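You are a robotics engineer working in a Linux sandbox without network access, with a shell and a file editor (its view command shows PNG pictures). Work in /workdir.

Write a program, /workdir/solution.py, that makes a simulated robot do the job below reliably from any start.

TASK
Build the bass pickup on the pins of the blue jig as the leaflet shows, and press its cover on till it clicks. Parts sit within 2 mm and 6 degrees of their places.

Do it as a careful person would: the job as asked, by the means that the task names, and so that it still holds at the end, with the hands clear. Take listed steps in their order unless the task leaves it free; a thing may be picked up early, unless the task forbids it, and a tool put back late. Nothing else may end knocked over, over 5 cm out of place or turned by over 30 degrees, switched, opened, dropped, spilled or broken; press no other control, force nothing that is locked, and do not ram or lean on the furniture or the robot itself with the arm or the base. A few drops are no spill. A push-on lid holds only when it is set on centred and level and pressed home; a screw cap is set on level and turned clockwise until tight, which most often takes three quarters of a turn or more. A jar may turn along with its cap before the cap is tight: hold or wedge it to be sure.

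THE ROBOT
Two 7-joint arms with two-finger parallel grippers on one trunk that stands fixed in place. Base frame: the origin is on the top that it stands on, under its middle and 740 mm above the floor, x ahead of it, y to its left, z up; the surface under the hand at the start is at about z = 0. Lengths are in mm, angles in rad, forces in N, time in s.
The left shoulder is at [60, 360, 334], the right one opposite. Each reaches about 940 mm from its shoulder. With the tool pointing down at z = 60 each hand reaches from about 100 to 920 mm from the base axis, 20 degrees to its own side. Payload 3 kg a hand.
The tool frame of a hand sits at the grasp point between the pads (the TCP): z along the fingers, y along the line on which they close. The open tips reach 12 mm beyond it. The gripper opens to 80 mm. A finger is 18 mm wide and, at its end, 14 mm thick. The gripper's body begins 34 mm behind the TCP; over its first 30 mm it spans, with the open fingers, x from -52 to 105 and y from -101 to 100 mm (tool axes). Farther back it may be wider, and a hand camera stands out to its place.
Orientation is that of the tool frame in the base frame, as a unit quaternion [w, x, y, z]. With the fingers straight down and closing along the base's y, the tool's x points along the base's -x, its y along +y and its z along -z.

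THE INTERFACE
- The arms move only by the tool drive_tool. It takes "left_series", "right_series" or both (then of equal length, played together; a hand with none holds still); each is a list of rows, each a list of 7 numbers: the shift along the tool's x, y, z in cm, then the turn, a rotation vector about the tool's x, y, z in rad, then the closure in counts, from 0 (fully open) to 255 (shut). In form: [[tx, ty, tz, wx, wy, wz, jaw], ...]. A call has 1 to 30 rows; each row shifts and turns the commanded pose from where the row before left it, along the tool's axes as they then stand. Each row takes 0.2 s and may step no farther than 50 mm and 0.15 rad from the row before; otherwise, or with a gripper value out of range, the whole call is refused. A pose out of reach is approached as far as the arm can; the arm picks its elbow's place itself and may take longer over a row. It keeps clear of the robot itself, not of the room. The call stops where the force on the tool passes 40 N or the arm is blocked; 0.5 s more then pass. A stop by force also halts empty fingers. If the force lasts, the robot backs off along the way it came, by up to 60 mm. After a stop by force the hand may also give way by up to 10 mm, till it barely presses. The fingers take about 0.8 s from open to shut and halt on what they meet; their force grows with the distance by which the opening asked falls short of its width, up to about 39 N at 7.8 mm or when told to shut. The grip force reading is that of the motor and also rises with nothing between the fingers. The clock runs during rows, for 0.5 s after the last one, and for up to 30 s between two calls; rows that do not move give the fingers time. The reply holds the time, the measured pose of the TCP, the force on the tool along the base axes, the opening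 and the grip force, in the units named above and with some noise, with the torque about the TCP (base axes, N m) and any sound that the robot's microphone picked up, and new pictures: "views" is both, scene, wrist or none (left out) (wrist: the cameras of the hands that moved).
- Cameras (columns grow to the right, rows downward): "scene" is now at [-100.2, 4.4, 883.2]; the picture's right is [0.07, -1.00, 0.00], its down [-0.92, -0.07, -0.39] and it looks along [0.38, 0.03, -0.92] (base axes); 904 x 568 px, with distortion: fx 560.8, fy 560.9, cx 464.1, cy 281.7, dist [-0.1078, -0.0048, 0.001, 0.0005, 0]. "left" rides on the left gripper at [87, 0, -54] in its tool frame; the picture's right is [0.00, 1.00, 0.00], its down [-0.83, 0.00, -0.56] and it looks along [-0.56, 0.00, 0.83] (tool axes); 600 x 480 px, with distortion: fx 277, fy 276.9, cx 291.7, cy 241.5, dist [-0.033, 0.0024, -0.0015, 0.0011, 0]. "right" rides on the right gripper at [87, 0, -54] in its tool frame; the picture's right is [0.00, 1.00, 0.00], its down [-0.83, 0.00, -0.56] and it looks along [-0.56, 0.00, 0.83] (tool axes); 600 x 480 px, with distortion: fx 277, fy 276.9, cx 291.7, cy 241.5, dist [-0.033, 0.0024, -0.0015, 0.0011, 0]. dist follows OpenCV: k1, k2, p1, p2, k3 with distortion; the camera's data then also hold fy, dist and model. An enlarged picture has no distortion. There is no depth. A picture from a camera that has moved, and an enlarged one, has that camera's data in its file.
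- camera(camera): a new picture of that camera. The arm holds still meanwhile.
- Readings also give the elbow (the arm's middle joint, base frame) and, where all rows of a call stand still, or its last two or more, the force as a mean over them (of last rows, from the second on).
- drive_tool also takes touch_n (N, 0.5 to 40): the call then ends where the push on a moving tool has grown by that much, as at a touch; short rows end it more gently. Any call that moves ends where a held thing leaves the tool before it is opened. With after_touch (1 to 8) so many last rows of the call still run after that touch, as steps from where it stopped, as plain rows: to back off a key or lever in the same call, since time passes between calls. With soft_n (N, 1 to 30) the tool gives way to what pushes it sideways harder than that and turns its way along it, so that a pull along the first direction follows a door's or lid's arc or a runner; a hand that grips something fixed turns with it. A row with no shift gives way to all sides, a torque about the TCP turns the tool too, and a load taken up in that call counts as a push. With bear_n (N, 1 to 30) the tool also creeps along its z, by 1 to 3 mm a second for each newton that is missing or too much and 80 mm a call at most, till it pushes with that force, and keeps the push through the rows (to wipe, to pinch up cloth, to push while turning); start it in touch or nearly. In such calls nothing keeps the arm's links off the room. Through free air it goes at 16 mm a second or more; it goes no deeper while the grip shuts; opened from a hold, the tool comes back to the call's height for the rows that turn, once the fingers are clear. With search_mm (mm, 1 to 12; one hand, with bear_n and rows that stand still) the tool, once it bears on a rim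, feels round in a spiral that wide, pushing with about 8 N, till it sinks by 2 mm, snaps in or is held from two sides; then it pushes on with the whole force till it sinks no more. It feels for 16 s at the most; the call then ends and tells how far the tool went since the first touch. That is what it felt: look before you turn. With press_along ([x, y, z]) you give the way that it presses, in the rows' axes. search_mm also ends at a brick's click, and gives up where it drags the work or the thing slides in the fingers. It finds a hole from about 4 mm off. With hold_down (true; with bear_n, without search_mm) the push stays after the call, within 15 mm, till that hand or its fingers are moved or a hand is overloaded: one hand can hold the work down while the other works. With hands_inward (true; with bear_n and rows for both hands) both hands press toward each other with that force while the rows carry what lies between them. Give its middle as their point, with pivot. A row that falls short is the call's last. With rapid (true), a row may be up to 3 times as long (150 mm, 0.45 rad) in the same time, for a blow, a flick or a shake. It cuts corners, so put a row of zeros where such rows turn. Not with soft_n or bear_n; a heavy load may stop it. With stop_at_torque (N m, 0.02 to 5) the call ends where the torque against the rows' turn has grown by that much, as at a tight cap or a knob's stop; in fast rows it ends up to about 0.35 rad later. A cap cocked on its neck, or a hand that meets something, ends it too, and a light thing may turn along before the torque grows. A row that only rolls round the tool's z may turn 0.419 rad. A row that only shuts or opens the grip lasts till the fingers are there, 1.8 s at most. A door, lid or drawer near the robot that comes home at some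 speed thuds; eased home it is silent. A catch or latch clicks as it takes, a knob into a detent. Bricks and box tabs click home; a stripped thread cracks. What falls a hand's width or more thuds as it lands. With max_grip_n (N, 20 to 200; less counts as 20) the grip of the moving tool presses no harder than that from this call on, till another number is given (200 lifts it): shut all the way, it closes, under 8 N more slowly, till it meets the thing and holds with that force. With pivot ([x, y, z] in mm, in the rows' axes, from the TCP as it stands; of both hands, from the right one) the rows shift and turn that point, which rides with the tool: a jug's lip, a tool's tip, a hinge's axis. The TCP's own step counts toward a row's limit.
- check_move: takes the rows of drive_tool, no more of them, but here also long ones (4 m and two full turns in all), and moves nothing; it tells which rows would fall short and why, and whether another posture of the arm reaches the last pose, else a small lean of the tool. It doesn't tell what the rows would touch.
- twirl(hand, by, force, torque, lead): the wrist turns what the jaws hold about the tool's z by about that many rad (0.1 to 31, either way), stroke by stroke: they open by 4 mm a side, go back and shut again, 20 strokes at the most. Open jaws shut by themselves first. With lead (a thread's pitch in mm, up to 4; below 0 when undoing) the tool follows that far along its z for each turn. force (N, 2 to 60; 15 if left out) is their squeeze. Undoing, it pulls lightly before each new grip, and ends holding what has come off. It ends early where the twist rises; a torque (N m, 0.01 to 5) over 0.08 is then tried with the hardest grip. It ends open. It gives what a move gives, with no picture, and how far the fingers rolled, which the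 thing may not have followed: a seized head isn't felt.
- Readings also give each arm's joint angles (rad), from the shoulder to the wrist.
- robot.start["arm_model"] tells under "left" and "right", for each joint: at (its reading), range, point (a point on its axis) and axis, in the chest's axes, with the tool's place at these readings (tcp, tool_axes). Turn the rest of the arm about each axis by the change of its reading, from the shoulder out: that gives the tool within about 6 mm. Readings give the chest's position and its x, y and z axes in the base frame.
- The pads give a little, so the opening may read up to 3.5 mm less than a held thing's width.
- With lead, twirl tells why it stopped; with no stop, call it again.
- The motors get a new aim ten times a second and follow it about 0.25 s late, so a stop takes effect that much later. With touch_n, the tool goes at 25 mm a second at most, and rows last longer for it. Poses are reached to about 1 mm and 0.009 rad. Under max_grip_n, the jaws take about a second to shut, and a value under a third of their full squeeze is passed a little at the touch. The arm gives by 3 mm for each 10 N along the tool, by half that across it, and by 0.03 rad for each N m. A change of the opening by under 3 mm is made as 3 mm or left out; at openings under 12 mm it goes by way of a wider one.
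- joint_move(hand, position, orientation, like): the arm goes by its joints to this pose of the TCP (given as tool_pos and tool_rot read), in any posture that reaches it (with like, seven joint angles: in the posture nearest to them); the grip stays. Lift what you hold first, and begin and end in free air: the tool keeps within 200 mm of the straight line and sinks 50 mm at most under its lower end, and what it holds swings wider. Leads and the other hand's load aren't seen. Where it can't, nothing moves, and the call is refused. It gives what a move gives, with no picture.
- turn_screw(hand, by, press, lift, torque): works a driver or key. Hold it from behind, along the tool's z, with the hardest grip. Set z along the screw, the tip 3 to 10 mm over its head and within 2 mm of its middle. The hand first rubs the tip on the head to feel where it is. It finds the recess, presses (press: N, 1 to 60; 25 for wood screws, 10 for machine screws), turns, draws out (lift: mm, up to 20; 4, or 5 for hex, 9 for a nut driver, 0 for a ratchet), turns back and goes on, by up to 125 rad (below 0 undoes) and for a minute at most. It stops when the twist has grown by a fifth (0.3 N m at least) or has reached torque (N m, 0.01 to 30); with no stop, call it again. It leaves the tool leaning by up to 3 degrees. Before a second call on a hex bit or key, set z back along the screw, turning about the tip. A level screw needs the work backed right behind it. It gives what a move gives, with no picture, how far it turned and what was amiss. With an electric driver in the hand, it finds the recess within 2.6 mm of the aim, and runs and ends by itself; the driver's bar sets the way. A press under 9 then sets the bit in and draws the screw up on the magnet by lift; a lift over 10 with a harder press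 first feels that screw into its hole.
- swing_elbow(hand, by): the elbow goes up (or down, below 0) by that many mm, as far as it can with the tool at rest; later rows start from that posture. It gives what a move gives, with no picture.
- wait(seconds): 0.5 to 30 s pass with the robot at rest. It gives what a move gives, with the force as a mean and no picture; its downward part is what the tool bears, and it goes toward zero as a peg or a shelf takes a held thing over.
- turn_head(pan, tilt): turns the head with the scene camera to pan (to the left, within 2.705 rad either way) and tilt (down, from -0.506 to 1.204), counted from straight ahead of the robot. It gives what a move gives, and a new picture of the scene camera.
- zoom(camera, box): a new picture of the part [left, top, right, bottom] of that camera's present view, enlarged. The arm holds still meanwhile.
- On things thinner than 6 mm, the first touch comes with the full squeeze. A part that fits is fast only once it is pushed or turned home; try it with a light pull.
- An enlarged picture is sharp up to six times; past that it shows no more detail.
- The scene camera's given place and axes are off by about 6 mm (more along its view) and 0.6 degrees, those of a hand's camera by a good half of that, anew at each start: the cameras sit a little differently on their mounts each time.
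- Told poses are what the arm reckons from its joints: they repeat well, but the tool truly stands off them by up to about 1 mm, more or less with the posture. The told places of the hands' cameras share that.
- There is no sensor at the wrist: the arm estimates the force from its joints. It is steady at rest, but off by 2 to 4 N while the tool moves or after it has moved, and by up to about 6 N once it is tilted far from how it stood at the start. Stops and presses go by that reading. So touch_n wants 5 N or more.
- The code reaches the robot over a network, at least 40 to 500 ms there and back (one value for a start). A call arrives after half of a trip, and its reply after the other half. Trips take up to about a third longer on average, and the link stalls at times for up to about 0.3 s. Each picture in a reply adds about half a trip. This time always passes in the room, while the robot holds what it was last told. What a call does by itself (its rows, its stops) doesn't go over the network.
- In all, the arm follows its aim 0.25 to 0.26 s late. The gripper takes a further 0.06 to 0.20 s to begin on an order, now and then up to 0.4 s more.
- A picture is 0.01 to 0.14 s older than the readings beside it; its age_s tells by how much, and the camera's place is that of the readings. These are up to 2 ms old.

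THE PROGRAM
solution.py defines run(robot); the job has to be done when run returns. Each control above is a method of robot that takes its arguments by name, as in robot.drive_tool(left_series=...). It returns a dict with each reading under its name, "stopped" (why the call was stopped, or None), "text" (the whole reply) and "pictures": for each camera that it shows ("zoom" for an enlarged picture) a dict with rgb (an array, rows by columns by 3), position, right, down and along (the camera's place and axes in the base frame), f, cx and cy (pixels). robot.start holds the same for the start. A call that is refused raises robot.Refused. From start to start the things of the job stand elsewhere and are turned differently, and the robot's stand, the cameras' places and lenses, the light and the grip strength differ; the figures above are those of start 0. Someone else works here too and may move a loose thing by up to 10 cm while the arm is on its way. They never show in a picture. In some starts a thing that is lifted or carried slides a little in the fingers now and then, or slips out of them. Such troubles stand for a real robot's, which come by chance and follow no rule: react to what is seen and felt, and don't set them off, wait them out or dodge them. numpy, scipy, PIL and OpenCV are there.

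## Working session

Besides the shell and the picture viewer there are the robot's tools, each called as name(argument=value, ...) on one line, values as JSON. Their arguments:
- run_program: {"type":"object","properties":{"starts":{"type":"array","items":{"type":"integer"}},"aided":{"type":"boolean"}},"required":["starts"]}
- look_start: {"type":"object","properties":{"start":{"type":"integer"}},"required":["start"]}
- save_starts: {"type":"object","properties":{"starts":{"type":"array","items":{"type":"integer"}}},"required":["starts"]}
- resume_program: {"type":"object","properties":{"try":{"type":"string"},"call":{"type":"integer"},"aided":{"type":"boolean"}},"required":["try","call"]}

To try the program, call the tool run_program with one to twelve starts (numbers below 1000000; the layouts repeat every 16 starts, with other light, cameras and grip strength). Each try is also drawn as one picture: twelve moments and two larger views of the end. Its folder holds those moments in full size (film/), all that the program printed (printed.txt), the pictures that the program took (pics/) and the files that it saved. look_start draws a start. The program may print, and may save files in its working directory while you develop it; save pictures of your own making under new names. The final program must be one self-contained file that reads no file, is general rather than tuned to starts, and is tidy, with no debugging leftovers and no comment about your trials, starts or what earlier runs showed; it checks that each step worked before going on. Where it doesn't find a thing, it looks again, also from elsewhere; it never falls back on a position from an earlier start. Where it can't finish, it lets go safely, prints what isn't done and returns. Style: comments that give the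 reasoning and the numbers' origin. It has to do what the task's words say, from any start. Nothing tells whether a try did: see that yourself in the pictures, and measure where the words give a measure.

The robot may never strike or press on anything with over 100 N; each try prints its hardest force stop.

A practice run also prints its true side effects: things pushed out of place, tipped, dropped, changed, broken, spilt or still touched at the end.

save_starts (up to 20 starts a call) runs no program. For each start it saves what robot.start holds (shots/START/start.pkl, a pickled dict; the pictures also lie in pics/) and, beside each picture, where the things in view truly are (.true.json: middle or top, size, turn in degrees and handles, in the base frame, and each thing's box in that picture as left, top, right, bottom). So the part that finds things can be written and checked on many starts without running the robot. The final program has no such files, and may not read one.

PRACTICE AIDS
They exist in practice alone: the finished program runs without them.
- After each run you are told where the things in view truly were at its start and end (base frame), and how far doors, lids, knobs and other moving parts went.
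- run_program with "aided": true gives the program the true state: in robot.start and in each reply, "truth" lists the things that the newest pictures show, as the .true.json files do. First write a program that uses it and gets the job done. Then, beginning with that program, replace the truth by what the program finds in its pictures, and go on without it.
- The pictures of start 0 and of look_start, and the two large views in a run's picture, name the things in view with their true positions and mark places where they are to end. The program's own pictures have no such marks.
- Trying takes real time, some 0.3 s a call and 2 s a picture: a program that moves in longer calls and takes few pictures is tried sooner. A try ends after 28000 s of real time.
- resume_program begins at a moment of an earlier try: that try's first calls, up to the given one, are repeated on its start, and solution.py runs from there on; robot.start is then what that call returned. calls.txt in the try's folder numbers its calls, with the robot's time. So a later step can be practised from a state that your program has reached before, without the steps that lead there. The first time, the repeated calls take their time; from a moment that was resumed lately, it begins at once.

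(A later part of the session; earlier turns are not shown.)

run_program(starts=[116,117,118,119,120,121,122,123,124,125,126,127], aided=true)

```text
start 116: the program ran to its end; ended at 1027 s after 666 calls; force stops 0; side effects: none; picture: runs/055_start116/film.png
truly, at the start (base frame, mm): brass baseplate middle [268.0, 78.0, 7.0], turned 151.0 degrees; ceramic bar magnet middle [490.0, -251.0, 4.0], turned -88.0 degrees; maple spacer middle [372.0, -252.0, 4.0], turned -61.0 degrees; wound coil middle [461.0, 147.0, 7.0], turned -80.0 degrees; maple spacer middle [430.0, -277.0, 4.0], turned -109.0 degrees; wound coil middle [425.0, -76.0, 7.0], turned 4.0 degrees; steel pole piece middle [127.0, -199.0, 12.0], turned 144.0 degrees; steel pole piece middle [312.0, -275.0, 12.0], turned 159.0 degrees; steel pole piece middle [403.0, -162.0, 12.0], turned -95.0 degrees; steel pole piece middle [64.0, -166.0, 12.0], turned -71.0 degrees; steel pole piece middle [319.0, -305.0, 12.0], turned 46.0 degrees; steel pole piece middle [189.0, -113.0, 12.0], turned 110.0 degrees; steel pole piece middle [409.0, -15.0, 12.0], turned 102.0 degrees; steel pole piece middle [429.0, -197.0, 12.0], turned -124.0 degrees; cream pickup cover middle [257.0, -136.0, 12.0], turned -108.0 degrees; ukulele neck leaflet middle [627.0, 348.0, 133.0], turned -90.0 degrees
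truly, at the end (base frame, mm): brass baseplate middle [340.0, -108.0, 27.0], turned -90.0 degrees; maple spacer middle [319.0, -108.0, 26.0], turned 90.0 degrees; wound coil middle [328.0, -108.0, 37.0], turned -90.0 degrees; wound coil middle [352.0, -108.0, 37.0], turned 90.0 degrees; steel pole piece middle [328.0, -99.0, 37.0], turned -176.0 degrees; steel pole piece middle [328.0, -136.0, 37.0], turned -110.0 degrees; steel pole piece middle [352.0, -98.0, 37.0], turned -40.0 degrees; steel pole piece middle [328.0, -79.0, 37.0], turned -43.0 degrees; steel pole piece middle [328.0, -118.0, 37.0], turned 110.0 degrees; steel pole piece middle [352.0, -79.0, 37.0], turned 130.0 degrees; steel pole piece middle [352.0, -136.0, 37.0], turned 102.0 degrees; steel pole piece middle [352.0, -117.0, 37.0], turned 168.0 degrees; cream pickup cover middle [340.0, -108.0, 34.0], turned -90.0 degrees; ukulele neck leaflet middle [627.0, 348.0, 133.0], turned -90.0 degrees; bass pickup leaflet middle [633.0, -153.0, 133.0], turned -89.0 degrees
[66] DROP spacer at [ 372. -213.   62.]: [('e spacer', [361.0, -202.0, 3.0], 26, 90)]
[66] fitting the spacer: the spacer slipped out of the fingers
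[107] fitting the spacer: the spacer is on its side, with no room to tip it over
[294] DROP coil at [273. -46.  72.]: [('und coil', [271.0, -41.0, 7.0], -96, 0)]
[294] fitting the coil: the coil slipped out of the fingers
[343] DROP pole at [ 364. -140.   93.]: []
[343] fitting the pole: the pole slipped out of the fingers
[629] DROP cover at [318.  32.  72.]: [('up cover', [318.0, 39.0, 12.0], -63, 0)]
[629] fitting the cover: the cover slipped out of the fingers
[662] the pickup is built and its cover has clicked

start 117: the program ran to its end; ended at 639 s after 450 calls; force stops 0; side effects: none; picture: runs/055_start117/film.png
truly, at the start (base frame, mm): brass baseplate middle [286.0, 204.0, 7.0], turned -80.0 degrees; ceramic bar magnet middle [385.0, -306.0, 4.0], turned -134.0 degrees; maple spacer middle [415.0, -144.0, 4.0], turned -88.0 degrees; wound coil middle [395.0, 207.0, 7.0], turned 134.0 degrees; maple spacer middle [457.0, -216.0, 4.0], turned -70.0 degrees; wound coil middle [143.0, -42.0, 7.0], turned 177.0 degrees; steel pole piece middle [258.0, -79.0, 12.0], turned -39.0 degrees; steel pole piece middle [205.0, -325.0, 12.0], turned 107.0 degrees; steel pole piece middle [260.0, -22.0, 12.0], turned -117.0 degrees; steel pole piece middle [155.0, -127.0, 12.0], turned -67.0 degrees; steel pole piece middle [217.0, -7.0, 12.0], turned -31.0 degrees; steel pole piece middle [474.0, -57.0, 12.0], turned 134.0 degrees; steel pole piece middle [359.0, -167.0, 12.0], turned 2.0 degrees; steel pole piece middle [479.0, -85.0, 12.0], turned -35.0 degrees; cream pickup cover middle [442.0, 62.0, 12.0], turned 154.0 degrees; bass pickup leaflet middle [625.0, 0.0, 133.0], turned -92.0 degrees
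truly, at the end (base frame, mm): brass baseplate middle [340.0, -7.0, 27.0], turned -90.0 degrees; maple spacer middle [361.0, -7.0, 26.0], turned -90.0 degrees; wound coil middle [353.0, -8.0, 37.0], turned 90.0 degrees; maple spacer middle [319.0, -8.0, 26.0], turned -90.0 degrees; wound coil middle [329.0, -8.0, 37.0], turned 90.0 degrees; steel pole piece middle [353.0, -17.0, 37.0], turned -40.0 degrees; steel pole piece middle [311.0, 83.0, 5.0], turned 86.0 degrees; steel pole piece middle [353.0, -36.0, 37.0], turned -49.0 degrees; steel pole piece middle [328.0, 1.0, 37.0], turned -75.0 degrees; steel pole piece middle [353.0, 20.0, 37.0], turned 57.0 degrees; steel pole piece middle [353.0, 1.0, 37.0], turned 48.0 degrees; steel pole piece middle [329.0, -36.0, 37.0], turned 76.0 degrees; steel pole piece middle [329.0, -18.0, 37.0], turned -103.0 degrees; cream pickup cover middle [442.0, 62.0, 12.0], turned 154.0 degrees; ukulele neck leaflet middle [627.0, 448.0, 133.0], turned -90.0 degrees
[159] DROP coil at [144. -47.  56.]: [('und coil', [145.0, -47.0, 7.0], 179, 0)]
[159] fitting the coil: the coil slipped out of the fingers
[417] DROP pole at [292.  84.  72.]: [('le piece', [311.0, 83.0, 5.0], 86, 90)]
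[417] fitting the pole: the pole slipped out of the fingers
[432] fitting the pole: no grip fits the pole
[446] not done: DEV no grip fits the pole, and the steps after it

start 118: the program ran to its end; ended at 1470 s after 973 calls; force stops 1, the hardest at 40 N; side effects: none; picture: runs/055_start118/film.png
truly, at the start (base frame, mm): brass baseplate middle [384.0, -269.0, 7.0], turned 97.0 degrees; ceramic bar magnet middle [159.0, -475.0, 4.0], turned 180.0 degrees; maple spacer middle [338.0, -562.0, 4.0], turned -81.0 degrees; wound coil middle [246.0, -198.0, 7.0], turned 74.0 degrees; maple spacer middle [405.0, -602.0, 4.0], turned -120.0 degrees; wound coil middle [460.0, -435.0, 7.0], turned -6.0 degrees; steel pole piece middle [217.0, -733.0, 12.0], turned 131.0 degrees; steel pole piece middle [462.0, -392.0, 12.0], turned -20.0 degrees; steel pole piece middle [491.0, -522.0, 12.0], turned -156.0 degrees; steel pole piece middle [216.0, -697.0, 12.0], turned 124.0 degrees; steel pole piece middle [149.0, -413.0, 12.0], turned -144.0 degrees; steel pole piece middle [539.0, -664.0, 12.0], turned 141.0 degrees; steel pole piece middle [282.0, -398.0, 12.0], turned -158.0 degrees; steel pole piece middle [239.0, -434.0, 12.0], turned -170.0 degrees; cream pickup cover middle [476.0, -203.0, 12.0], turned -91.0 degrees; ukulele neck leaflet middle [627.0, 48.0, 133.0], turned -90.0 degrees
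truly, at the end (base frame, mm): brass baseplate middle [340.0, -407.0, 27.0], turned 90.0 degrees; ceramic bar magnet middle [340.0, -407.0, 26.0], turned 90.0 degrees; wound coil middle [353.0, -407.0, 37.0], turned -90.0 degrees; maple spacer middle [319.0, -407.0, 26.0], turned 90.0 degrees; wound coil middle [328.0, -407.0, 37.0], turned -90.0 degrees; steel pole piece middle [328.0, -436.0, 37.0], turned -74.0 degrees; steel pole piece middle [353.0, -436.0, 37.0], turned -59.0 degrees; steel pole piece middle [352.0, -417.0, 37.0], turned 91.0 degrees; steel pole piece middle [328.0, -398.0, 37.0], turned -76.0 degrees; steel pole piece middle [352.0, -398.0, 37.0], turned 131.0 degrees; steel pole piece middle [352.0, -379.0, 37.0], turned -40.0 degrees; steel pole piece middle [328.0, -417.0, 37.0], turned 146.0 degrees; cream pickup cover middle [488.0, -107.0, 12.0], turned -91.0 degrees; bass pickup leaflet middle [625.0, -403.0, 133.0], turned -88.0 degrees; polish spray middle [575.0, 428.0, 51.0], turned -90.0 degrees; wax tin middle [490.0, 343.0, 20.0], turned -90.0 degrees
[61] DROP baseplate at [ 370. -287.   61.]: [('aseplate', [371.0, -288.0, 18.0], 97, 10)]
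[61] fitting the baseplate: the baseplate slipped out of the fingers
[165] DROP spacer at [ 375. -508.   66.]: [('e spacer', [375.0, -508.0, 4.0], 176, 0)]
[165] fitting the spacer: the spacer slipped out of the fingers
[276] DROP coil at [ 458. -434.   58.]: [('und coil', [458.0, -434.0, 7.0], -9, 0)]
[276] fitting the coil: the coil slipped out of the fingers
[296] fitting the coil: the arm cannot bring it there
[428] fitting the pole: the pole slipped out of the fingers
[494] fitting the pole: the fingers met something on their way down
[571] DROP pole at [ 220. -641.   62.]: [('le piece', [220.0, -641.0, 26.0], 98, 0), ('le block', [252.0, -592.0, 7.
[571] fitting the pole: the pole slipped out of the fingers
[607] fitting the pole: the fingers closed to 0.0 mm, which is not the pole
[671] fitting the pole: the fingers met something on their way down
[765] fitting the pole: the fingers closed to 0.0 mm, which is not the pole
[802] fitting the pole: the fingers met something on their way down
[963] fitting the pole: no grip fits the pole
[973] not done: DEV no grip fits the pole, and the steps after it

start 119: the program ran to its end; ended at 638 s after 478 calls; force stops 0; side effects: none; picture: runs/055_start119/film.png
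truly, at the start (base frame, mm): brass baseplate middle [226.0, 120.0, 7.0], turned -137.0 degrees; ceramic bar magnet middle [481.0, -237.0, 4.0], turned 98.0 degrees; maple spacer middle [382.0, -170.0, 4.0], turned -61.0 degrees; wound coil middle [175.0, -67.0, 7.0], turned -133.0 degrees; maple spacer middle [488.0, -123.0, 4.0], turned -100.0 degrees; wound coil middle [430.0, 19.0, 7.0], turned 92.0 degrees; steel pole piece middle [315.0, 118.0, 12.0], turned -143.0 degrees; steel pole piece middle [138.0, -141.0, 12.0], turned -144.0 degrees; steel pole piece middle [332.0, -158.0, 12.0], turned -34.0 degrees; steel pole piece middle [254.0, -78.0, 12.0], turned 150.0 degrees; steel pole piece middle [403.0, -71.0, 12.0], turned 140.0 degrees; steel pole piece middle [176.0, -143.0, 12.0], turned 9.0 degrees; steel pole piece middle [265.0, -20.0, 12.0], turned 163.0 degrees; steel pole piece middle [229.0, -314.0, 12.0], turned -13.0 degrees; cream pickup cover middle [372.0, 223.0, 12.0], turned 51.0 degrees; ukulele neck leaflet middle [627.0, 448.0, 133.0], turned -90.0 degrees
truly, at the end (base frame, mm): brass baseplate middle [340.0, -7.0, 27.0], turned -90.0 degrees; wound coil middle [329.0, -8.0, 37.0], turned -90.0 degrees; wound coil middle [353.0, -8.0, 37.0], turned 91.0 degrees; steel pole piece middle [352.0, 21.0, 37.0], turned -138.0 degrees; steel pole piece middle [329.0, 1.0, 37.0], turned -15.0 degrees; steel pole piece middle [328.0, -37.0, 37.0], turned -34.0 degrees; steel pole piece middle [352.0, 1.0, 37.0], turned -120.0 degrees; steel pole piece middle [353.0, -37.0, 37.0], turned -153.0 degrees; steel pole piece middle [328.0, -18.0, 37.0], turned -36.0 degrees; steel pole piece middle [353.0, -18.0, 37.0], turned 96.0 degrees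; steel pole piece middle [328.0, 21.0, 37.0], turned 32.0 degrees; cream pickup cover middle [340.0, -7.0, 34.0], turned 90.0 degrees; ukulele neck leaflet middle [627.0, 448.0, 133.0], turned -90.0 degrees
[42] DROP baseplate at [264.  64.  66.]: [('aseplate', [264.0, 64.0, 7.0], -119, 0)]
[42] fitting the baseplate: the baseplate slipped out of the fingers
[131] DROP spacer at [ 439. -112.   57.]: [('e spacer', [440.0, -112.0, 4.0], -99, 0)]
[131] fitting the spacer: the spacer slipped out of the fingers
[474] the pickup is built and its cover has clicked

start 120: the program ran to its end; ended at 876 s after 600 calls; force stops 0; side effects: none; picture: runs/055_start120/film.png
truly, at the start (base frame, mm): brass baseplate middle [218.0, 100.0, 7.0], turned -136.0 degrees; ceramic bar magnet middle [98.0, -159.0, 4.0], turned 92.0 degrees; maple spacer middle [458.0, -159.0, 4.0], turned -73.0 degrees; wound coil middle [329.0, 85.0, 7.0], turned -81.0 degrees; maple spacer middle [459.0, -272.0, 4.0], turned -76.0 degrees; wound coil middle [398.0, 33.0, 7.0], turned -98.0 degrees; steel pole piece middle [275.0, -118.0, 12.0], turned -78.0 degrees; steel pole piece middle [123.0, -105.0, 5.0], turned 115.0 degrees; steel pole piece middle [343.0, -232.0, 12.0], turned 35.0 degrees; steel pole piece middle [408.0, -173.0, 12.0], turned 4.0 degrees; steel pole piece middle [339.0, -346.0, 12.0], turned -91.0 degrees; steel pole piece middle [294.0, -157.0, 12.0], turned 107.0 degrees; steel pole piece middle [185.0, -152.0, 12.0], turned -165.0 degrees; cream pickup cover middle [474.0, 37.0, 12.0], turned -96.0 degrees; bass pickup leaflet middle [627.0, -107.0, 133.0], turned -90.0 degrees; ukulele neck leaflet middle [627.0, 348.0, 133.0],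 turned -90.0 degrees
truly, at the end (base frame, mm): brass baseplate middle [340.0, -108.0, 27.0], turned 90.0 degrees; wound coil middle [328.0, -109.0, 37.0], turned -90.0 degrees; maple spacer middle [361.0, -108.0, 26.0], turned -90.0 degrees; wound coil middle [353.0, -109.0, 37.0], turned -90.0 degrees; steel pole piece middle [353.0, -118.0, 37.0], turned -140.0 degrees; steel pole piece middle [328.0, -99.0, 37.0], turned 87.0 degrees; steel pole piece middle [353.0, -99.0, 37.0], turned 40.0 degrees; steel pole piece middle [353.0, -80.0, 37.0], turned -17.0 degrees; steel pole piece middle [328.0, -80.0, 37.0], turned -17.0 degrees; steel pole piece middle [328.0, -118.0, 37.0], turned -109.0 degrees; steel pole piece middle [352.0, -137.0, 37.0], turned 17.0 degrees; steel pole piece middle [328.0, -137.0, 37.0], turned -75.0 degrees; cream pickup cover middle [340.0, -108.0, 34.0], turned -90.0 degrees; ukulele neck leaflet middle [627.0, 348.0, 133.0], turned -90.0 degrees
[68] DROP spacer at [ 404. -137.   53.]: [('e spacer', [423.0, -130.0, 4.0], -39, 0)]
[68] fitting the spacer: the spacer slipped out of the fingers
[169] DROP magnet at [ 141. -146.   58.]: [('r magnet', [139.0, -147.0, 4.0], 73, 0)]
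[169] fitting the magnet: the magnet slipped out of the fingers
[305] DROP pole at [ 366. -109.   90.]: [('le piece', [353.0, -118.0, 37.0], -140, 0), ('le piece', [352.0, -136.0, 
[305] fitting the pole: the pole slipped out of the fingers
[556] DROP cover at [403. -23.  77.]: [('up cover', [429.0, -22.0, 12.0], -103, 0)]
[556] fitting the cover: the cover slipped out of the fingers
[596] the pickup is built and its cover has clicked

start 121: the program ran to its end; ended at 1170 s after 655 calls; force stops 1, the hardest at 40 N; side effects: none; picture: runs/055_start121/film.png
truly, at the start (base frame, mm): brass baseplate middle [208.0, 207.0, 7.0], turned -9.0 degrees; ceramic bar magnet middle [307.0, -307.0, 4.0], turned -164.0 degrees; maple spacer middle [494.0, -172.0, 4.0], turned -73.0 degrees; wound coil middle [461.0, 79.0, 7.0], turned -15.0 degrees; maple spacer middle [419.0, -166.0, 4.0], turned -75.0 degrees; wound coil middle [230.0, -50.0, 7.0], turned -172.0 degrees; steel pole piece middle [218.0, -3.0, 12.0], turned 173.0 degrees; steel pole piece middle [202.0, -320.0, 12.0], turned 141.0 degrees; steel pole piece middle [392.0, -42.0, 12.0], turned 71.0 degrees; steel pole piece middle [412.0, 27.0, 12.0], turned -105.0 degrees; steel pole piece middle [357.0, -126.0, 12.0], turned -20.0 degrees; steel pole piece middle [44.0, -142.0, 12.0], turned -11.0 degrees; steel pole piece middle [365.0, -262.0, 12.0], turned -23.0 degrees; cream pickup cover middle [384.0, 216.0, 12.0], turned 139.0 degrees; ukulele neck leaflet middle [627.0, 448.0, 133.0], turned -90.0 degrees; bass pickup leaflet middle [633.0, -50.0, 133.0], turned -92.0 degrees
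truly, at the end (base frame, mm): brass baseplate middle [340.0, -7.0, 27.0], turned -90.0 degrees; ceramic bar magnet middle [340.0, -7.0, 26.0], turned -90.0 degrees; maple spacer middle [319.0, -7.0, 26.0], turned -90.0 degrees; wound coil middle [352.0, -6.0, 37.0], turned -89.0 degrees; maple spacer middle [361.0, -7.0, 26.0], turned -90.0 degrees; wound coil middle [327.0, -6.0, 37.0], turned -90.0 degrees; steel pole piece middle [351.0, 4.0, 37.0], turned 80.0 degrees; steel pole piece middle [327.0, 22.0, 37.0], turned -102.0 degrees; steel pole piece middle [327.0, -35.0, 37.0], turned 139.0 degrees; steel pole piece middle [352.0, -35.0, 37.0], turned -61.0 degrees; steel pole piece middle [352.0, -16.0, 37.0], turned -101.0 degrees; steel pole piece middle [351.0, 23.0, 37.0], turned 30.0 degrees; steel pole piece middle [327.0, 3.0, 37.0], turned -153.0 degrees; steel pole piece middle [327.0, -16.0, 37.0], turned -45.0 degrees; cream pickup cover middle [340.0, -7.0, 34.0], turned 90.0 degrees; ukulele neck leaflet middle [627.0, 448.0, 133.0], turned -90.0 degrees
[66] DROP spacer at [389. -73.  70.]: [('e spacer', [407.0, -75.0, 14.0], -53, 159)]
[66] fitting the spacer: the spacer slipped out of the fingers
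[176] DROP magnet at [ 308. -300.   56.]: [('r magnet', [308.0, -300.0, 4.0], -167, 0)]
[176] fitting the magnet: the magnet slipped out of the fingers
[226] DROP coil at [311.  -7.  80.]: [('und coil', [268.0, -12.0, 7.0], -118, 0)]
[226] fitting the coil: the coil slipped out of the fingers
[354] DROP pole at [358. -67.  80.]: [('le piece', [352.0, -35.0, 37.0], -59, 0), ('le piece', [412.0, -34.0, 5.0], 
[354] fitting the pole: the pole slipped out of the fingers
[651] the pickup is built and its cover has clicked

start 122: the program ran to its end; ended at 1172 s after 788 calls; force stops 0; side effects: none; picture: runs/055_start122/film.png
truly, at the start (base frame, mm): brass baseplate middle [209.0, 121.0, 7.0], turned 69.0 degrees; ceramic bar magnet middle [245.0, -390.0, 4.0], turned -74.0 degrees; maple spacer middle [481.0, -177.0, 4.0], turned -71.0 degrees; wound coil middle [342.0, 181.0, 7.0], turned -83.0 degrees; maple spacer middle [409.0, -223.0, 4.0], turned -83.0 degrees; wound coil middle [443.0, 115.0, 7.0], turned 5.0 degrees; steel pole piece middle [273.0, 6.0, 12.0], turned 135.0 degrees; steel pole piece middle [187.0, -40.0, 12.0], turned -98.0 degrees; steel pole piece middle [470.0, -348.0, 12.0], turned -169.0 degrees; steel pole piece middle [311.0, -264.0, 12.0], turned -111.0 degrees; steel pole piece middle [262.0, -89.0, 12.0], turned 7.0 degrees; steel pole piece middle [115.0, -50.0, 12.0], turned -118.0 degrees; steel pole piece middle [149.0, -258.0, 12.0], turned 121.0 degrees; steel pole piece middle [310.0, -208.0, 12.0], turned 178.0 degrees; cream pickup cover middle [435.0, -74.0, 12.0], turned -6.0 degrees; bass pickup leaflet middle [633.0, -6.0, 133.0], turned -92.0 degrees
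truly, at the end (base frame, mm): brass baseplate middle [339.0, -7.0, 27.0], turned 90.0 degrees; ceramic bar magnet middle [339.0, -8.0, 26.0], turned -90.0 degrees; maple spacer middle [318.0, -7.0, 26.0], turned -90.0 degrees; wound coil middle [327.0, -7.0, 37.0], turned -90.0 degrees; maple spacer middle [360.0, -7.0, 26.0], turned -90.0 degrees; wound coil middle [351.0, -7.0, 37.0], turned -91.0 degrees; steel pole piece middle [351.0, -35.0, 37.0], turned -163.0 degrees; steel pole piece middle [351.0, 2.0, 37.0], turned 87.0 degrees; steel pole piece middle [327.0, 21.0, 37.0], turned -124.0 degrees; steel pole piece middle [327.0, -17.0, 37.0], turned -156.0 degrees; steel pole piece middle [351.0, -17.0, 37.0], turned 29.0 degrees; steel pole piece middle [327.0, -35.0, 37.0], turned -49.0 degrees; steel pole piece middle [327.0, 2.0, 37.0], turned -160.0 degrees; steel pole piece middle [351.0, 21.0, 37.0], turned 87.0 degrees; cream pickup cover middle [430.0, -94.0, 12.0], turned 51.0 degrees; ukulele neck leaflet middle [627.0, 448.0, 133.0], turned -90.0 degrees
[45] DROP baseplate at [243.  81.  64.]: [('aseplate', [242.0, 81.0, 7.0], 75, 0)]
[45] fitting the baseplate: the baseplate slipped out of the fingers
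[255] DROP coil at [336. 159.  60.]: [('und coil', [333.0, 159.0, 7.0], -86, 0)]
[255] fitting the coil: the coil slipped out of the fingers
[350] DROP pole at [282. -16.  80.]: [('le piece', [270.0, -31.0, 5.0], -38, 90), ('le piece', [351.0, -17.0, 37.0],
[350] fitting the pole: the pole slipped out of the fingers
[599] DROP cover at [405. -44.  74.]: [('up cover', [384.0, -65.0, 29.0], 63, 49)]
[599] fitting the cover: the cover slipped out of the fingers
[656] fitting the cover: the fingers closed to 0.0 mm, which is not the cover
[712] fitting the cover: the fingers closed to 12.5 mm, which is not the cover
[753] fitting the cover: no loose cover is in sight
[788] not done: DEV no loose cover is in sight, and the steps after it

start 123: the program ran to its end; ended at 955 s after 674 calls; force stops 0; side effects: none; picture: runs/055_start123/film.png
truly, at the start (base frame, mm): brass baseplate middle [177.0, 94.0, 7.0], turned -20.0 degrees; ceramic bar magnet middle [71.0, -124.0, 4.0], turned -174.0 degrees; maple spacer middle [351.0, -139.0, 4.0], turned -90.0 degrees; wound coil middle [287.0, 255.0, 7.0], turned -109.0 degrees; maple spacer middle [325.0, -130.0, 4.0], turned -90.0 degrees; wound coil middle [358.0, 238.0, 7.0], turned -88.0 degrees; steel pole piece middle [264.0, -207.0, 12.0], turned 80.0 degrees; steel pole piece middle [227.0, -51.0, 12.0], turned -91.0 degrees; steel pole piece middle [298.0, -153.0, 12.0], turned 160.0 degrees; steel pole piece middle [324.0, -34.0, 12.0], turned 116.0 degrees; steel pole piece middle [374.0, 125.0, 12.0], turned 48.0 degrees; steel pole piece middle [391.0, -202.0, 12.0], turned -19.0 degrees; steel pole piece middle [170.0, -12.0, 12.0], turned -86.0 degrees; cream pickup cover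 middle [403.0, -12.0, 12.0], turned 94.0 degrees; ukulele neck leaflet middle [577.0, 498.0, 133.0], turned -90.0 degrees; bass pickup leaflet middle [575.0, 56.0, 133.0], turned -89.0 degrees
truly, at the end (base frame, mm): brass baseplate middle [290.0, 43.0, 27.0], turned -90.0 degrees; ceramic bar magnet middle [290.0, 43.0, 26.0], turned 90.0 degrees; maple spacer middle [269.0, 42.0, 26.0], turned -90.0 degrees; wound coil middle [278.0, 42.0, 37.0], turned -90.0 degrees; maple spacer middle [311.0, 43.0, 26.0], turned -90.0 degrees; wound coil middle [302.0, 43.0, 37.0], turned -91.0 degrees; steel pole piece middle [302.0, 52.0, 37.0], turned -91.0 degrees; steel pole piece middle [278.0, 70.0, 37.0], turned -21.0 degrees; steel pole piece middle [278.0, 51.0, 37.0], turned 18.0 degrees; steel pole piece middle [303.0, 71.0, 37.0], turned 26.0 degrees; steel pole piece middle [301.0, 34.0, 37.0], turned 75.0 degrees; cream pickup cover middle [428.0, 6.0, 12.0], turned 56.0 degrees; ukulele neck leaflet middle [577.0, 498.0, 133.0], turned -90.0 degrees
[34] fitting the baseplate: the baseplate is not where it was seen
[67] DROP baseplate at [172.  99.  66.]: [('aseplate', [173.0, 99.0, 7.0], -47, 0)]
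[67] fitting the baseplate: the baseplate slipped out of the fingers
[187] DROP magnet at [245. 107.  69.]: [('r magnet', [199.0, 108.0, 4.0], 71, 0)]
[187] fitting the magnet: the magnet slipped out of the fingers
[254] DROP coil at [279. 160.  72.]: [('und coil', [280.0, 160.0, 7.0], -180, 0)]
[254] fitting the coil: the coil slipped out of the fingers
[308] DROP pole at [318. -29.  66.]: [('le piece', [318.0, -44.0, 5.0], -179, 90)]
[308] fitting the pole: the pole slipped out of the fingers
[585] DROP cover at [330.  14.  82.]: []
[585] fitting the cover: the cover slipped out of the fingers
[599] fitting the cover: the cover is not where it was seen
[639] fitting the cover: no loose cover is in sight
[674] not done: DEV no loose cover is in sight, and the steps after it

start 124: the program ran to its end; ended at 2024 s after 1128 calls; force stops 1, the hardest at 40 N; side effects: none; picture: runs/055_start124/film.png
truly, at the start (base frame, mm): brass baseplate middle [221.0, -189.0, 7.0], turned 3.0 degrees; ceramic bar magnet middle [402.0, -206.0, 4.0], turned 84.0 degrees; maple spacer middle [347.0, -447.0, 4.0], turned -72.0 degrees; wound coil middle [318.0, -79.0, 7.0], turned -75.0 degrees; maple spacer middle [416.0, -462.0, 4.0], turned -101.0 degrees; wound coil middle [255.0, -278.0, 7.0], turned 43.0 degrees; steel pole piece middle [455.0, -326.0, 12.0], turned 6.0 degrees; steel pole piece middle [386.0, -394.0, 12.0], turned 114.0 degrees; steel pole piece middle [426.0, -169.0, 5.0], turned -96.0 degrees; steel pole piece middle [334.0, -515.0, 12.0], turned -111.0 degrees; cream pickup cover middle [423.0, -69.0, 12.0], turned 132.0 degrees; ukulele neck leaflet middle [627.0, 148.0, 133.0], turned -90.0 degrees; bass pickup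 leaflet middle [633.0, -360.0, 133.0], turned -89.0 degrees; pole block middle [252.0, -492.0, 7.0], turned -90.0 degrees
truly, at the end (base frame, mm): brass baseplate middle [340.0, -308.0, 27.0], turned 90.0 degrees; ceramic bar magnet middle [340.0, -307.0, 26.0], turned 89.0 degrees; maple spacer middle [319.0, -307.0, 26.0], turned 90.0 degrees; wound coil middle [353.0, -308.0, 37.0], turned -90.0 degrees; maple spacer middle [361.0, -308.0, 26.0], turned -90.0 degrees; wound coil middle [328.0, -308.0, 37.0], turned 90.0 degrees; steel pole piece middle [328.0, -336.0, 37.0], turned -66.0 degrees; steel pole piece middle [328.0, -317.0, 37.0], turned -138.0 degrees; steel pole piece middle [328.0, -279.0, 37.0], turned -49.0 degrees; steel pole piece middle [328.0, -298.0, 37.0], turned -102.0 degrees; steel pole piece middle [353.0, -280.0, 37.0], turned -75.0 degrees; steel pole piece middle [353.0, -318.0, 37.0], turned -152.0 degrees; steel pole piece middle [352.0, -299.0, 37.0], turned -123.0 degrees; steel pole piece middle [352.0, -337.0, 37.0], turned -133.0 degrees; cream pickup cover middle [340.0, -308.0, 34.0], turned -90.0 degrees; bass pickup leaflet middle [633.0, -360.0, 133.0], turned -89.0 degrees
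[58] DROP baseplate at [ 280. -265.   70.]: [('aseplate', [272.0, -265.0, 25.0], 61, 5)]
[58] fitting the baseplate: the baseplate slipped out of the fingers
[111] fitting the baseplate: the fingers met something on their way down
[164] fitting the baseplate: the fingers met something on their way down
[203] fitting the baseplate: the baseplate slipped out of the fingers
[250] fitting the baseplate: the fingers met something on their way down
[296] fitting the baseplate: the fingers met something on their way down
[339] fitting the baseplate: the baseplate is not where it was seen
[490] DROP spacer at [318.   6.  59.]: [('e spacer', [318.0, 6.0, 4.0], 139, 0)]
[490] fitting the spacer: the spacer slipped out of the fingers
[630] DROP pole at [ 383. -324.   83.]: [('le piece', [395.0, -324.0, 5.0], -90, 90)]
[630] fitting the pole: the pole slipped out of the fingers
[1052] fitting the cover: the hand is caught
[1093] fitting the cover: no loose cover is in sight
[1128] not done: DEV no loose cover is in sight, and the steps after it

start 125: the program ran to its end; ended at 1010 s after 662 calls; force stops 0; side effects: none; picture: runs/055_start125/film.png
truly, at the start (base frame, mm): brass baseplate middle [342.0, 124.0, 7.0], turned 0.0 degrees; ceramic bar magnet middle [55.0, -94.0, 4.0], turned -76.0 degrees; maple spacer middle [359.0, -297.0, 4.0], turned -79.0 degrees; wound coil middle [416.0, -12.0, 7.0], turned -112.0 degrees; maple spacer middle [319.0, -304.0, 4.0], turned -98.0 degrees; wound coil middle [415.0, -149.0, 7.0], turned -44.0 degrees; steel pole piece middle [133.0, -99.0, 12.0], turned -128.0 degrees; steel pole piece middle [40.0, -114.0, 5.0], turned 105.0 degrees; steel pole piece middle [206.0, -139.0, 12.0], turned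 5.0 degrees; steel pole piece middle [194.0, -66.0, 12.0], turned -159.0 degrees; steel pole piece middle [239.0, -173.0, 12.0], turned 0.0 degrees; steel pole piece middle [294.0, -340.0, 5.0], turned 86.0 degrees; steel pole piece middle [348.0, -129.0, 12.0], turned -96.0 degrees; steel pole piece middle [254.0, -275.0, 12.0], turned -113.0 degrees; cream pickup cover middle [176.0, 82.0, 12.0], turned -165.0 degrees; bass pickup leaflet middle [583.0, -110.0, 133.0], turned -92.0 degrees
truly, at the end (base frame, mm): brass baseplate middle [290.0, -108.0, 27.0], turned -90.0 degrees; wound coil middle [303.0, -108.0, 37.0], turned -90.0 degrees; wound coil middle [279.0, -108.0, 37.0], turned 91.0 degrees; steel pole piece middle [279.0, -136.0, 37.0], turned -15.0 degrees; steel pole piece middle [278.0, -80.0, 37.0], turned 171.0 degrees; steel pole piece middle [303.0, -99.0, 37.0], turned -63.0 degrees; steel pole piece middle [303.0, -80.0, 37.0], turned 178.0 degrees; steel pole piece middle [303.0, -117.0, 37.0], turned -90.0 degrees; steel pole piece middle [278.0, -99.0, 37.0], turned -12.0 degrees; steel pole piece middle [303.0, -137.0, 37.0], turned 174.0 degrees; steel pole piece middle [279.0, -118.0, 37.0], turned -18.0 degrees; cream pickup cover middle [290.0, -108.0, 34.0], turned -90.0 degrees; ukulele neck leaflet middle [577.0, 348.0, 133.0], turned -90.0 degrees; bass pickup leaflet middle [583.0, -110.0, 133.0], turned -92.0 degrees
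[45] DROP baseplate at [340. 114.  58.]: [('aseplate', [341.0, 113.0, 7.0], 8, 0)]
[45] fitting the baseplate: the baseplate slipped out of the fingers
[92] DROP spacer at [ 320. -293.   55.]: [('e spacer', [359.0, -297.0, 4.0], -79, 0), ('e spacer', [320.0, -293.0, 
[92] fitting the spacer: the spacer slipped out of the fingers
[222] DROP coil at [ 407. -145.   58.]: [('und coil', [407.0, -145.0, 7.0], -48, 0)]
[222] fitting the coil: the coil slipped out of the fingers
[537] DROP pole at [293. -20.  82.]: [('le piece', [339.0, 15.0, 5.0], -54, 90), ('le piece', [303.0, -79.0, 37.0], 
[537] fitting the pole: the pole slipped out of the fingers
[622] DROP cover at [192.  59.  66.]: [('up cover', [194.0, 57.0, 12.0], -153, 0)]
[622] fitting the cover: the cover slipped out of the fingers
[658] the pickup is built and its cover has clicked

start 126: the program ran to its end; ended at 739 s after 539 calls; force stops 0; side effects: none; picture: runs/055_start126/film.png
truly, at the start (base frame, mm): brass baseplate middle [215.0, 154.0, 7.0], turned 29.0 degrees; ceramic bar magnet middle [130.0, -179.0, 4.0], turned -67.0 degrees; maple spacer middle [367.0, -225.0, 4.0], turned -103.0 degrees; wound coil middle [337.0, 187.0, 7.0], turned -109.0 degrees; maple spacer middle [438.0, -194.0, 4.0], turned -107.0 degrees; wound coil middle [228.0, -10.0, 7.0], turned 74.0 degrees; steel pole piece middle [86.0, -112.0, 12.0], turned -3.0 degrees; steel pole piece middle [499.0, -83.0, 12.0], turned 36.0 degrees; steel pole piece middle [410.0, -57.0, 12.0], turned 105.0 degrees; steel pole piece middle [416.0, -288.0, 12.0], turned 134.0 degrees; steel pole piece middle [469.0, -83.0, 12.0], turned -140.0 degrees; steel pole piece middle [486.0, -182.0, 12.0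], turned 109.0 degrees; steel pole piece middle [186.0, -193.0, 12.0], turned -81.0 degrees; steel pole piece middle [314.0, -190.0, 12.0], turned 23.0 degrees; cream pickup cover middle [439.0, 204.0, 12.0], turned -116.0 degrees; bass pickup leaflet middle [627.0, -7.0, 133.0], turned -90.0 degrees
truly, at the end (base frame, mm): brass baseplate middle [340.0, -8.0, 27.0], turned 90.0 degrees; wound coil middle [327.0, -8.0, 37.0], turned -89.0 degrees; wound coil middle [353.0, -8.0, 37.0], turned 90.0 degrees; steel pole piece middle [327.0, 1.0, 37.0], turned 132.0 degrees; steel pole piece middle [353.0, 2.0, 37.0], turned 131.0 degrees; steel pole piece middle [353.0, -37.0, 37.0], turned -164.0 degrees; steel pole piece middle [327.0, 21.0, 37.0], turned -160.0 degrees; steel pole piece middle [353.0, -18.0, 37.0], turned 175.0 degrees; steel pole piece middle [328.0, -17.0, 37.0], turned 41.0 degrees; steel pole piece middle [328.0, -36.0, 37.0], turned 74.0 degrees; steel pole piece middle [353.0, 20.0, 37.0], turned 23.0 degrees; cream pickup cover middle [340.0, -8.0, 34.0], turned -90.0 degrees; ukulele neck leaflet middle [627.0, 448.0, 133.0], turned -90.0 degrees
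[43] DROP baseplate at [249. 121.  64.]: [('aseplate', [248.0, 121.0, 7.0], 44, 0)]
[43] fitting the baseplate: the baseplate slipped out of the fingers
[151] DROP magnet at [ 192. -134.   61.]: [('r magnet', [191.0, -134.0, 4.0], -73, 0)]
[151] fitting the magnet: the magnet slipped out of the fingers
[223] DROP coil at [335. 141.  65.]: [('und coil', [335.0, 141.0, 7.0], -104, 0)]
[223] fitting the coil: the coil slipped out of the fingers
[364] DROP pole at [ 213. -166.   68.]: [('le piece', [190.0, -152.0, 5.0], 169, 90), ('le block', [252.0, -192.0, 7
[364] fitting the pole: the pole slipped out of the fingers
[535] the pickup is built and its cover has clicked

start 127: the program ran to its end; ended at 1256 s after 710 calls; force stops 0; side effects: none; picture: runs/055_start127/film.png
truly, at the start (base frame, mm): brass baseplate middle [221.0, 49.0, 7.0], turned -5.0 degrees; ceramic bar magnet middle [134.0, -96.0, 4.0], turned 127.0 degrees; maple spacer middle [387.0, -182.0, 4.0], turned -83.0 degrees; wound coil middle [334.0, 229.0, 7.0], turned -73.0 degrees; maple spacer middle [473.0, -43.0, 4.0], turned -86.0 degrees; wound coil middle [439.0, 100.0, 7.0], turned -84.0 degrees; steel pole piece middle [399.0, 30.0, 12.0], turned 75.0 degrees; steel pole piece middle [268.0, 144.0, 12.0], turned -13.0 degrees; steel pole piece middle [333.0, -260.0, 12.0], turned 140.0 degrees; steel pole piece middle [131.0, 16.0, 12.0], turned 8.0 degrees; steel pole piece middle [267.0, -298.0, 12.0], turned -154.0 degrees; steel pole piece middle [224.0, -248.0, 12.0], turned 15.0 degrees; steel pole piece middle [389.0, -2.0, 12.0], turned -164.0 degrees; steel pole piece middle [350.0, -116.0, 12.0], turned 105.0 degrees; cream pickup cover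 middle [448.0, 259.0, 12.0], turned -7.0 degrees; bass pickup leaflet middle [635.0, 35.0, 133.0], turned -90.0 degrees
truly, at the end (base frame, mm): brass baseplate middle [340.0, 42.0, 27.0], turned 90.0 degrees; wound coil middle [328.0, 42.0, 37.0], turned -90.0 degrees; wound coil middle [353.0, 42.0, 37.0], turned -90.0 degrees; steel pole piece middle [352.0, 13.0, 37.0], turned 165.0 degrees; steel pole piece middle [352.0, 32.0, 37.0], turned -35.0 degrees; steel pole piece middle [328.0, 71.0, 37.0], turned -44.0 degrees; steel pole piece middle [353.0, 70.0, 37.0], turned -72.0 degrees; steel pole piece middle [328.0, 32.0, 37.0], turned 139.0 degrees; steel pole piece middle [328.0, 13.0, 37.0], turned 40.0 degrees; steel pole piece middle [328.0, 52.0, 37.0], turned 81.0 degrees; steel pole piece middle [353.0, 51.0, 37.0], turned 43.0 degrees; cream pickup cover middle [340.0, 42.0, 34.0], turned -90.0 degrees; ukulele neck leaflet middle [627.0, 498.0, 133.0], turned -90.0 degrees
[32] fitting the baseplate: the baseplate is not where it was seen
[54] fitting the baseplate: the baseplate slipped out of the fingers
[79] DROP baseplate at [280.  74.  71.]: [('aseplate', [258.0, 82.0, 18.0], 64, 13)]
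[79] fitting the baseplate: the baseplate slipped out of the fingers
[106] fitting the baseplate: the baseplate slipped out of the fingers
[176] DROP spacer at [ 374. -126.   61.]: [('e spacer', [375.0, -126.0, 4.0], -85, 0)]
[176] fitting the spacer: the spacer slipped out of the fingers
[266] fitting the coil: the coil slipped out of the fingers
[291] DROP coil at [342. 205.  60.]: [('und coil', [342.0, 204.0, 7.0], -76, 0)]
[291] fitting the coil: the coil slipped out of the fingers
[392] fitting the pole: the pole is not where it was seen
[516] DROP pole at [ 330. -250.   63.]: [('le piece', [329.0, -250.0, 12.0], 141, 0)]
[516] fitting the pole: the pole slipped out of the fingers
[609] fitting the pole: the pole slipped out of the fingers
[674] DROP cover at [429. 239.  65.]: [('up cover', [430.0, 239.0, 12.0], 1, 0)]
[674] fitting the cover: the cover slipped out of the fingers
[706] the pickup is built and its cover has clicked
```

```bash
cd /workdir; ls; ls dev; ls -d runs/* 2>/dev/null | tail -30; cat dev/sp.sh
```

```text
dev
pics
runs
shots
solution.py
start0
a_near.py
a_self.py
a_self2.py
a_self3.py
a_self4.py
build.py
c1.py
cache16.pkl
cache17.pkl
cache18.pkl
cache19.pkl
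cache20.pkl
cache21.pkl
cache22.pkl
cache23.pkl
cache24.pkl
cache25.pkl
cache26.pkl
cache27.pkl
cache28.pkl
cache29.pkl
cache30.pkl
cache31.pkl
chroma.py
drop.py
ed.py
f1.py
f2.py
f3.py
f4.py
f5.py
f6.py
final_v1.py
final_v2.py
g1.pkl
g1.py
g2.pkl
g2.py
g3.py
g4.py
g5.py
geo.py
k0.py
k1.py
k2.py
load.py
mkres.py
mont.py
ov.py
p1.py
p2.py
p3.py
p4.py
p_far.py
p_near.py
p_rd.py
p_roll.py
p_roll2.py
p_roll3.py
p_self.py
p_self2.py
p_short.py
p_swing.py
parts
pins.py
probe_lib.py
probe_settle.py
rep.py
s0.py
s1.py
s2.py
s3.py
s4.py
s5.py
s6.py
s7.py
s8.py
s9.py
showlog.py
sp.sh
spy.py
stale.py
stop_at_poles.py
stuck
t1.py
t2.py
t3.py
t4.py
t5.py
tilt.py
tint.py
runs/052_start113
runs/052_start114
runs/052_start115
runs/052_start96
runs/052_start97
runs/053_start115
runs/054_start208
runs/054_start209
runs/054_start210
runs/054_start211
runs/054_start212
runs/054_start213
runs/054_start214
runs/054_start215
runs/054_start216
runs/054_start217
runs/054_start218
runs/054_start219
runs/055_start116
runs/055_start117
runs/055_start118
runs/055_start119
runs/055_start120
runs/055_start121
runs/055_start122
runs/055_start123
runs/055_start124
runs/055_start125
runs/055_start126
runs/055_start127
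#!/bin/bash
# sp.sh RUN from to [grep]
awk -v a=$2 -v b=$3 '{n=substr($1,2)+0} n>=a&&n<=b' /workdir/runs/*$1/spy.txt | grep -E "${4:-.}" | sed -E 's/ +/ /g; s/\[ /[/g; s/ \]/]/g; s/ [0-9]+s\]/]/' | cut -c1-${W:-190}
```

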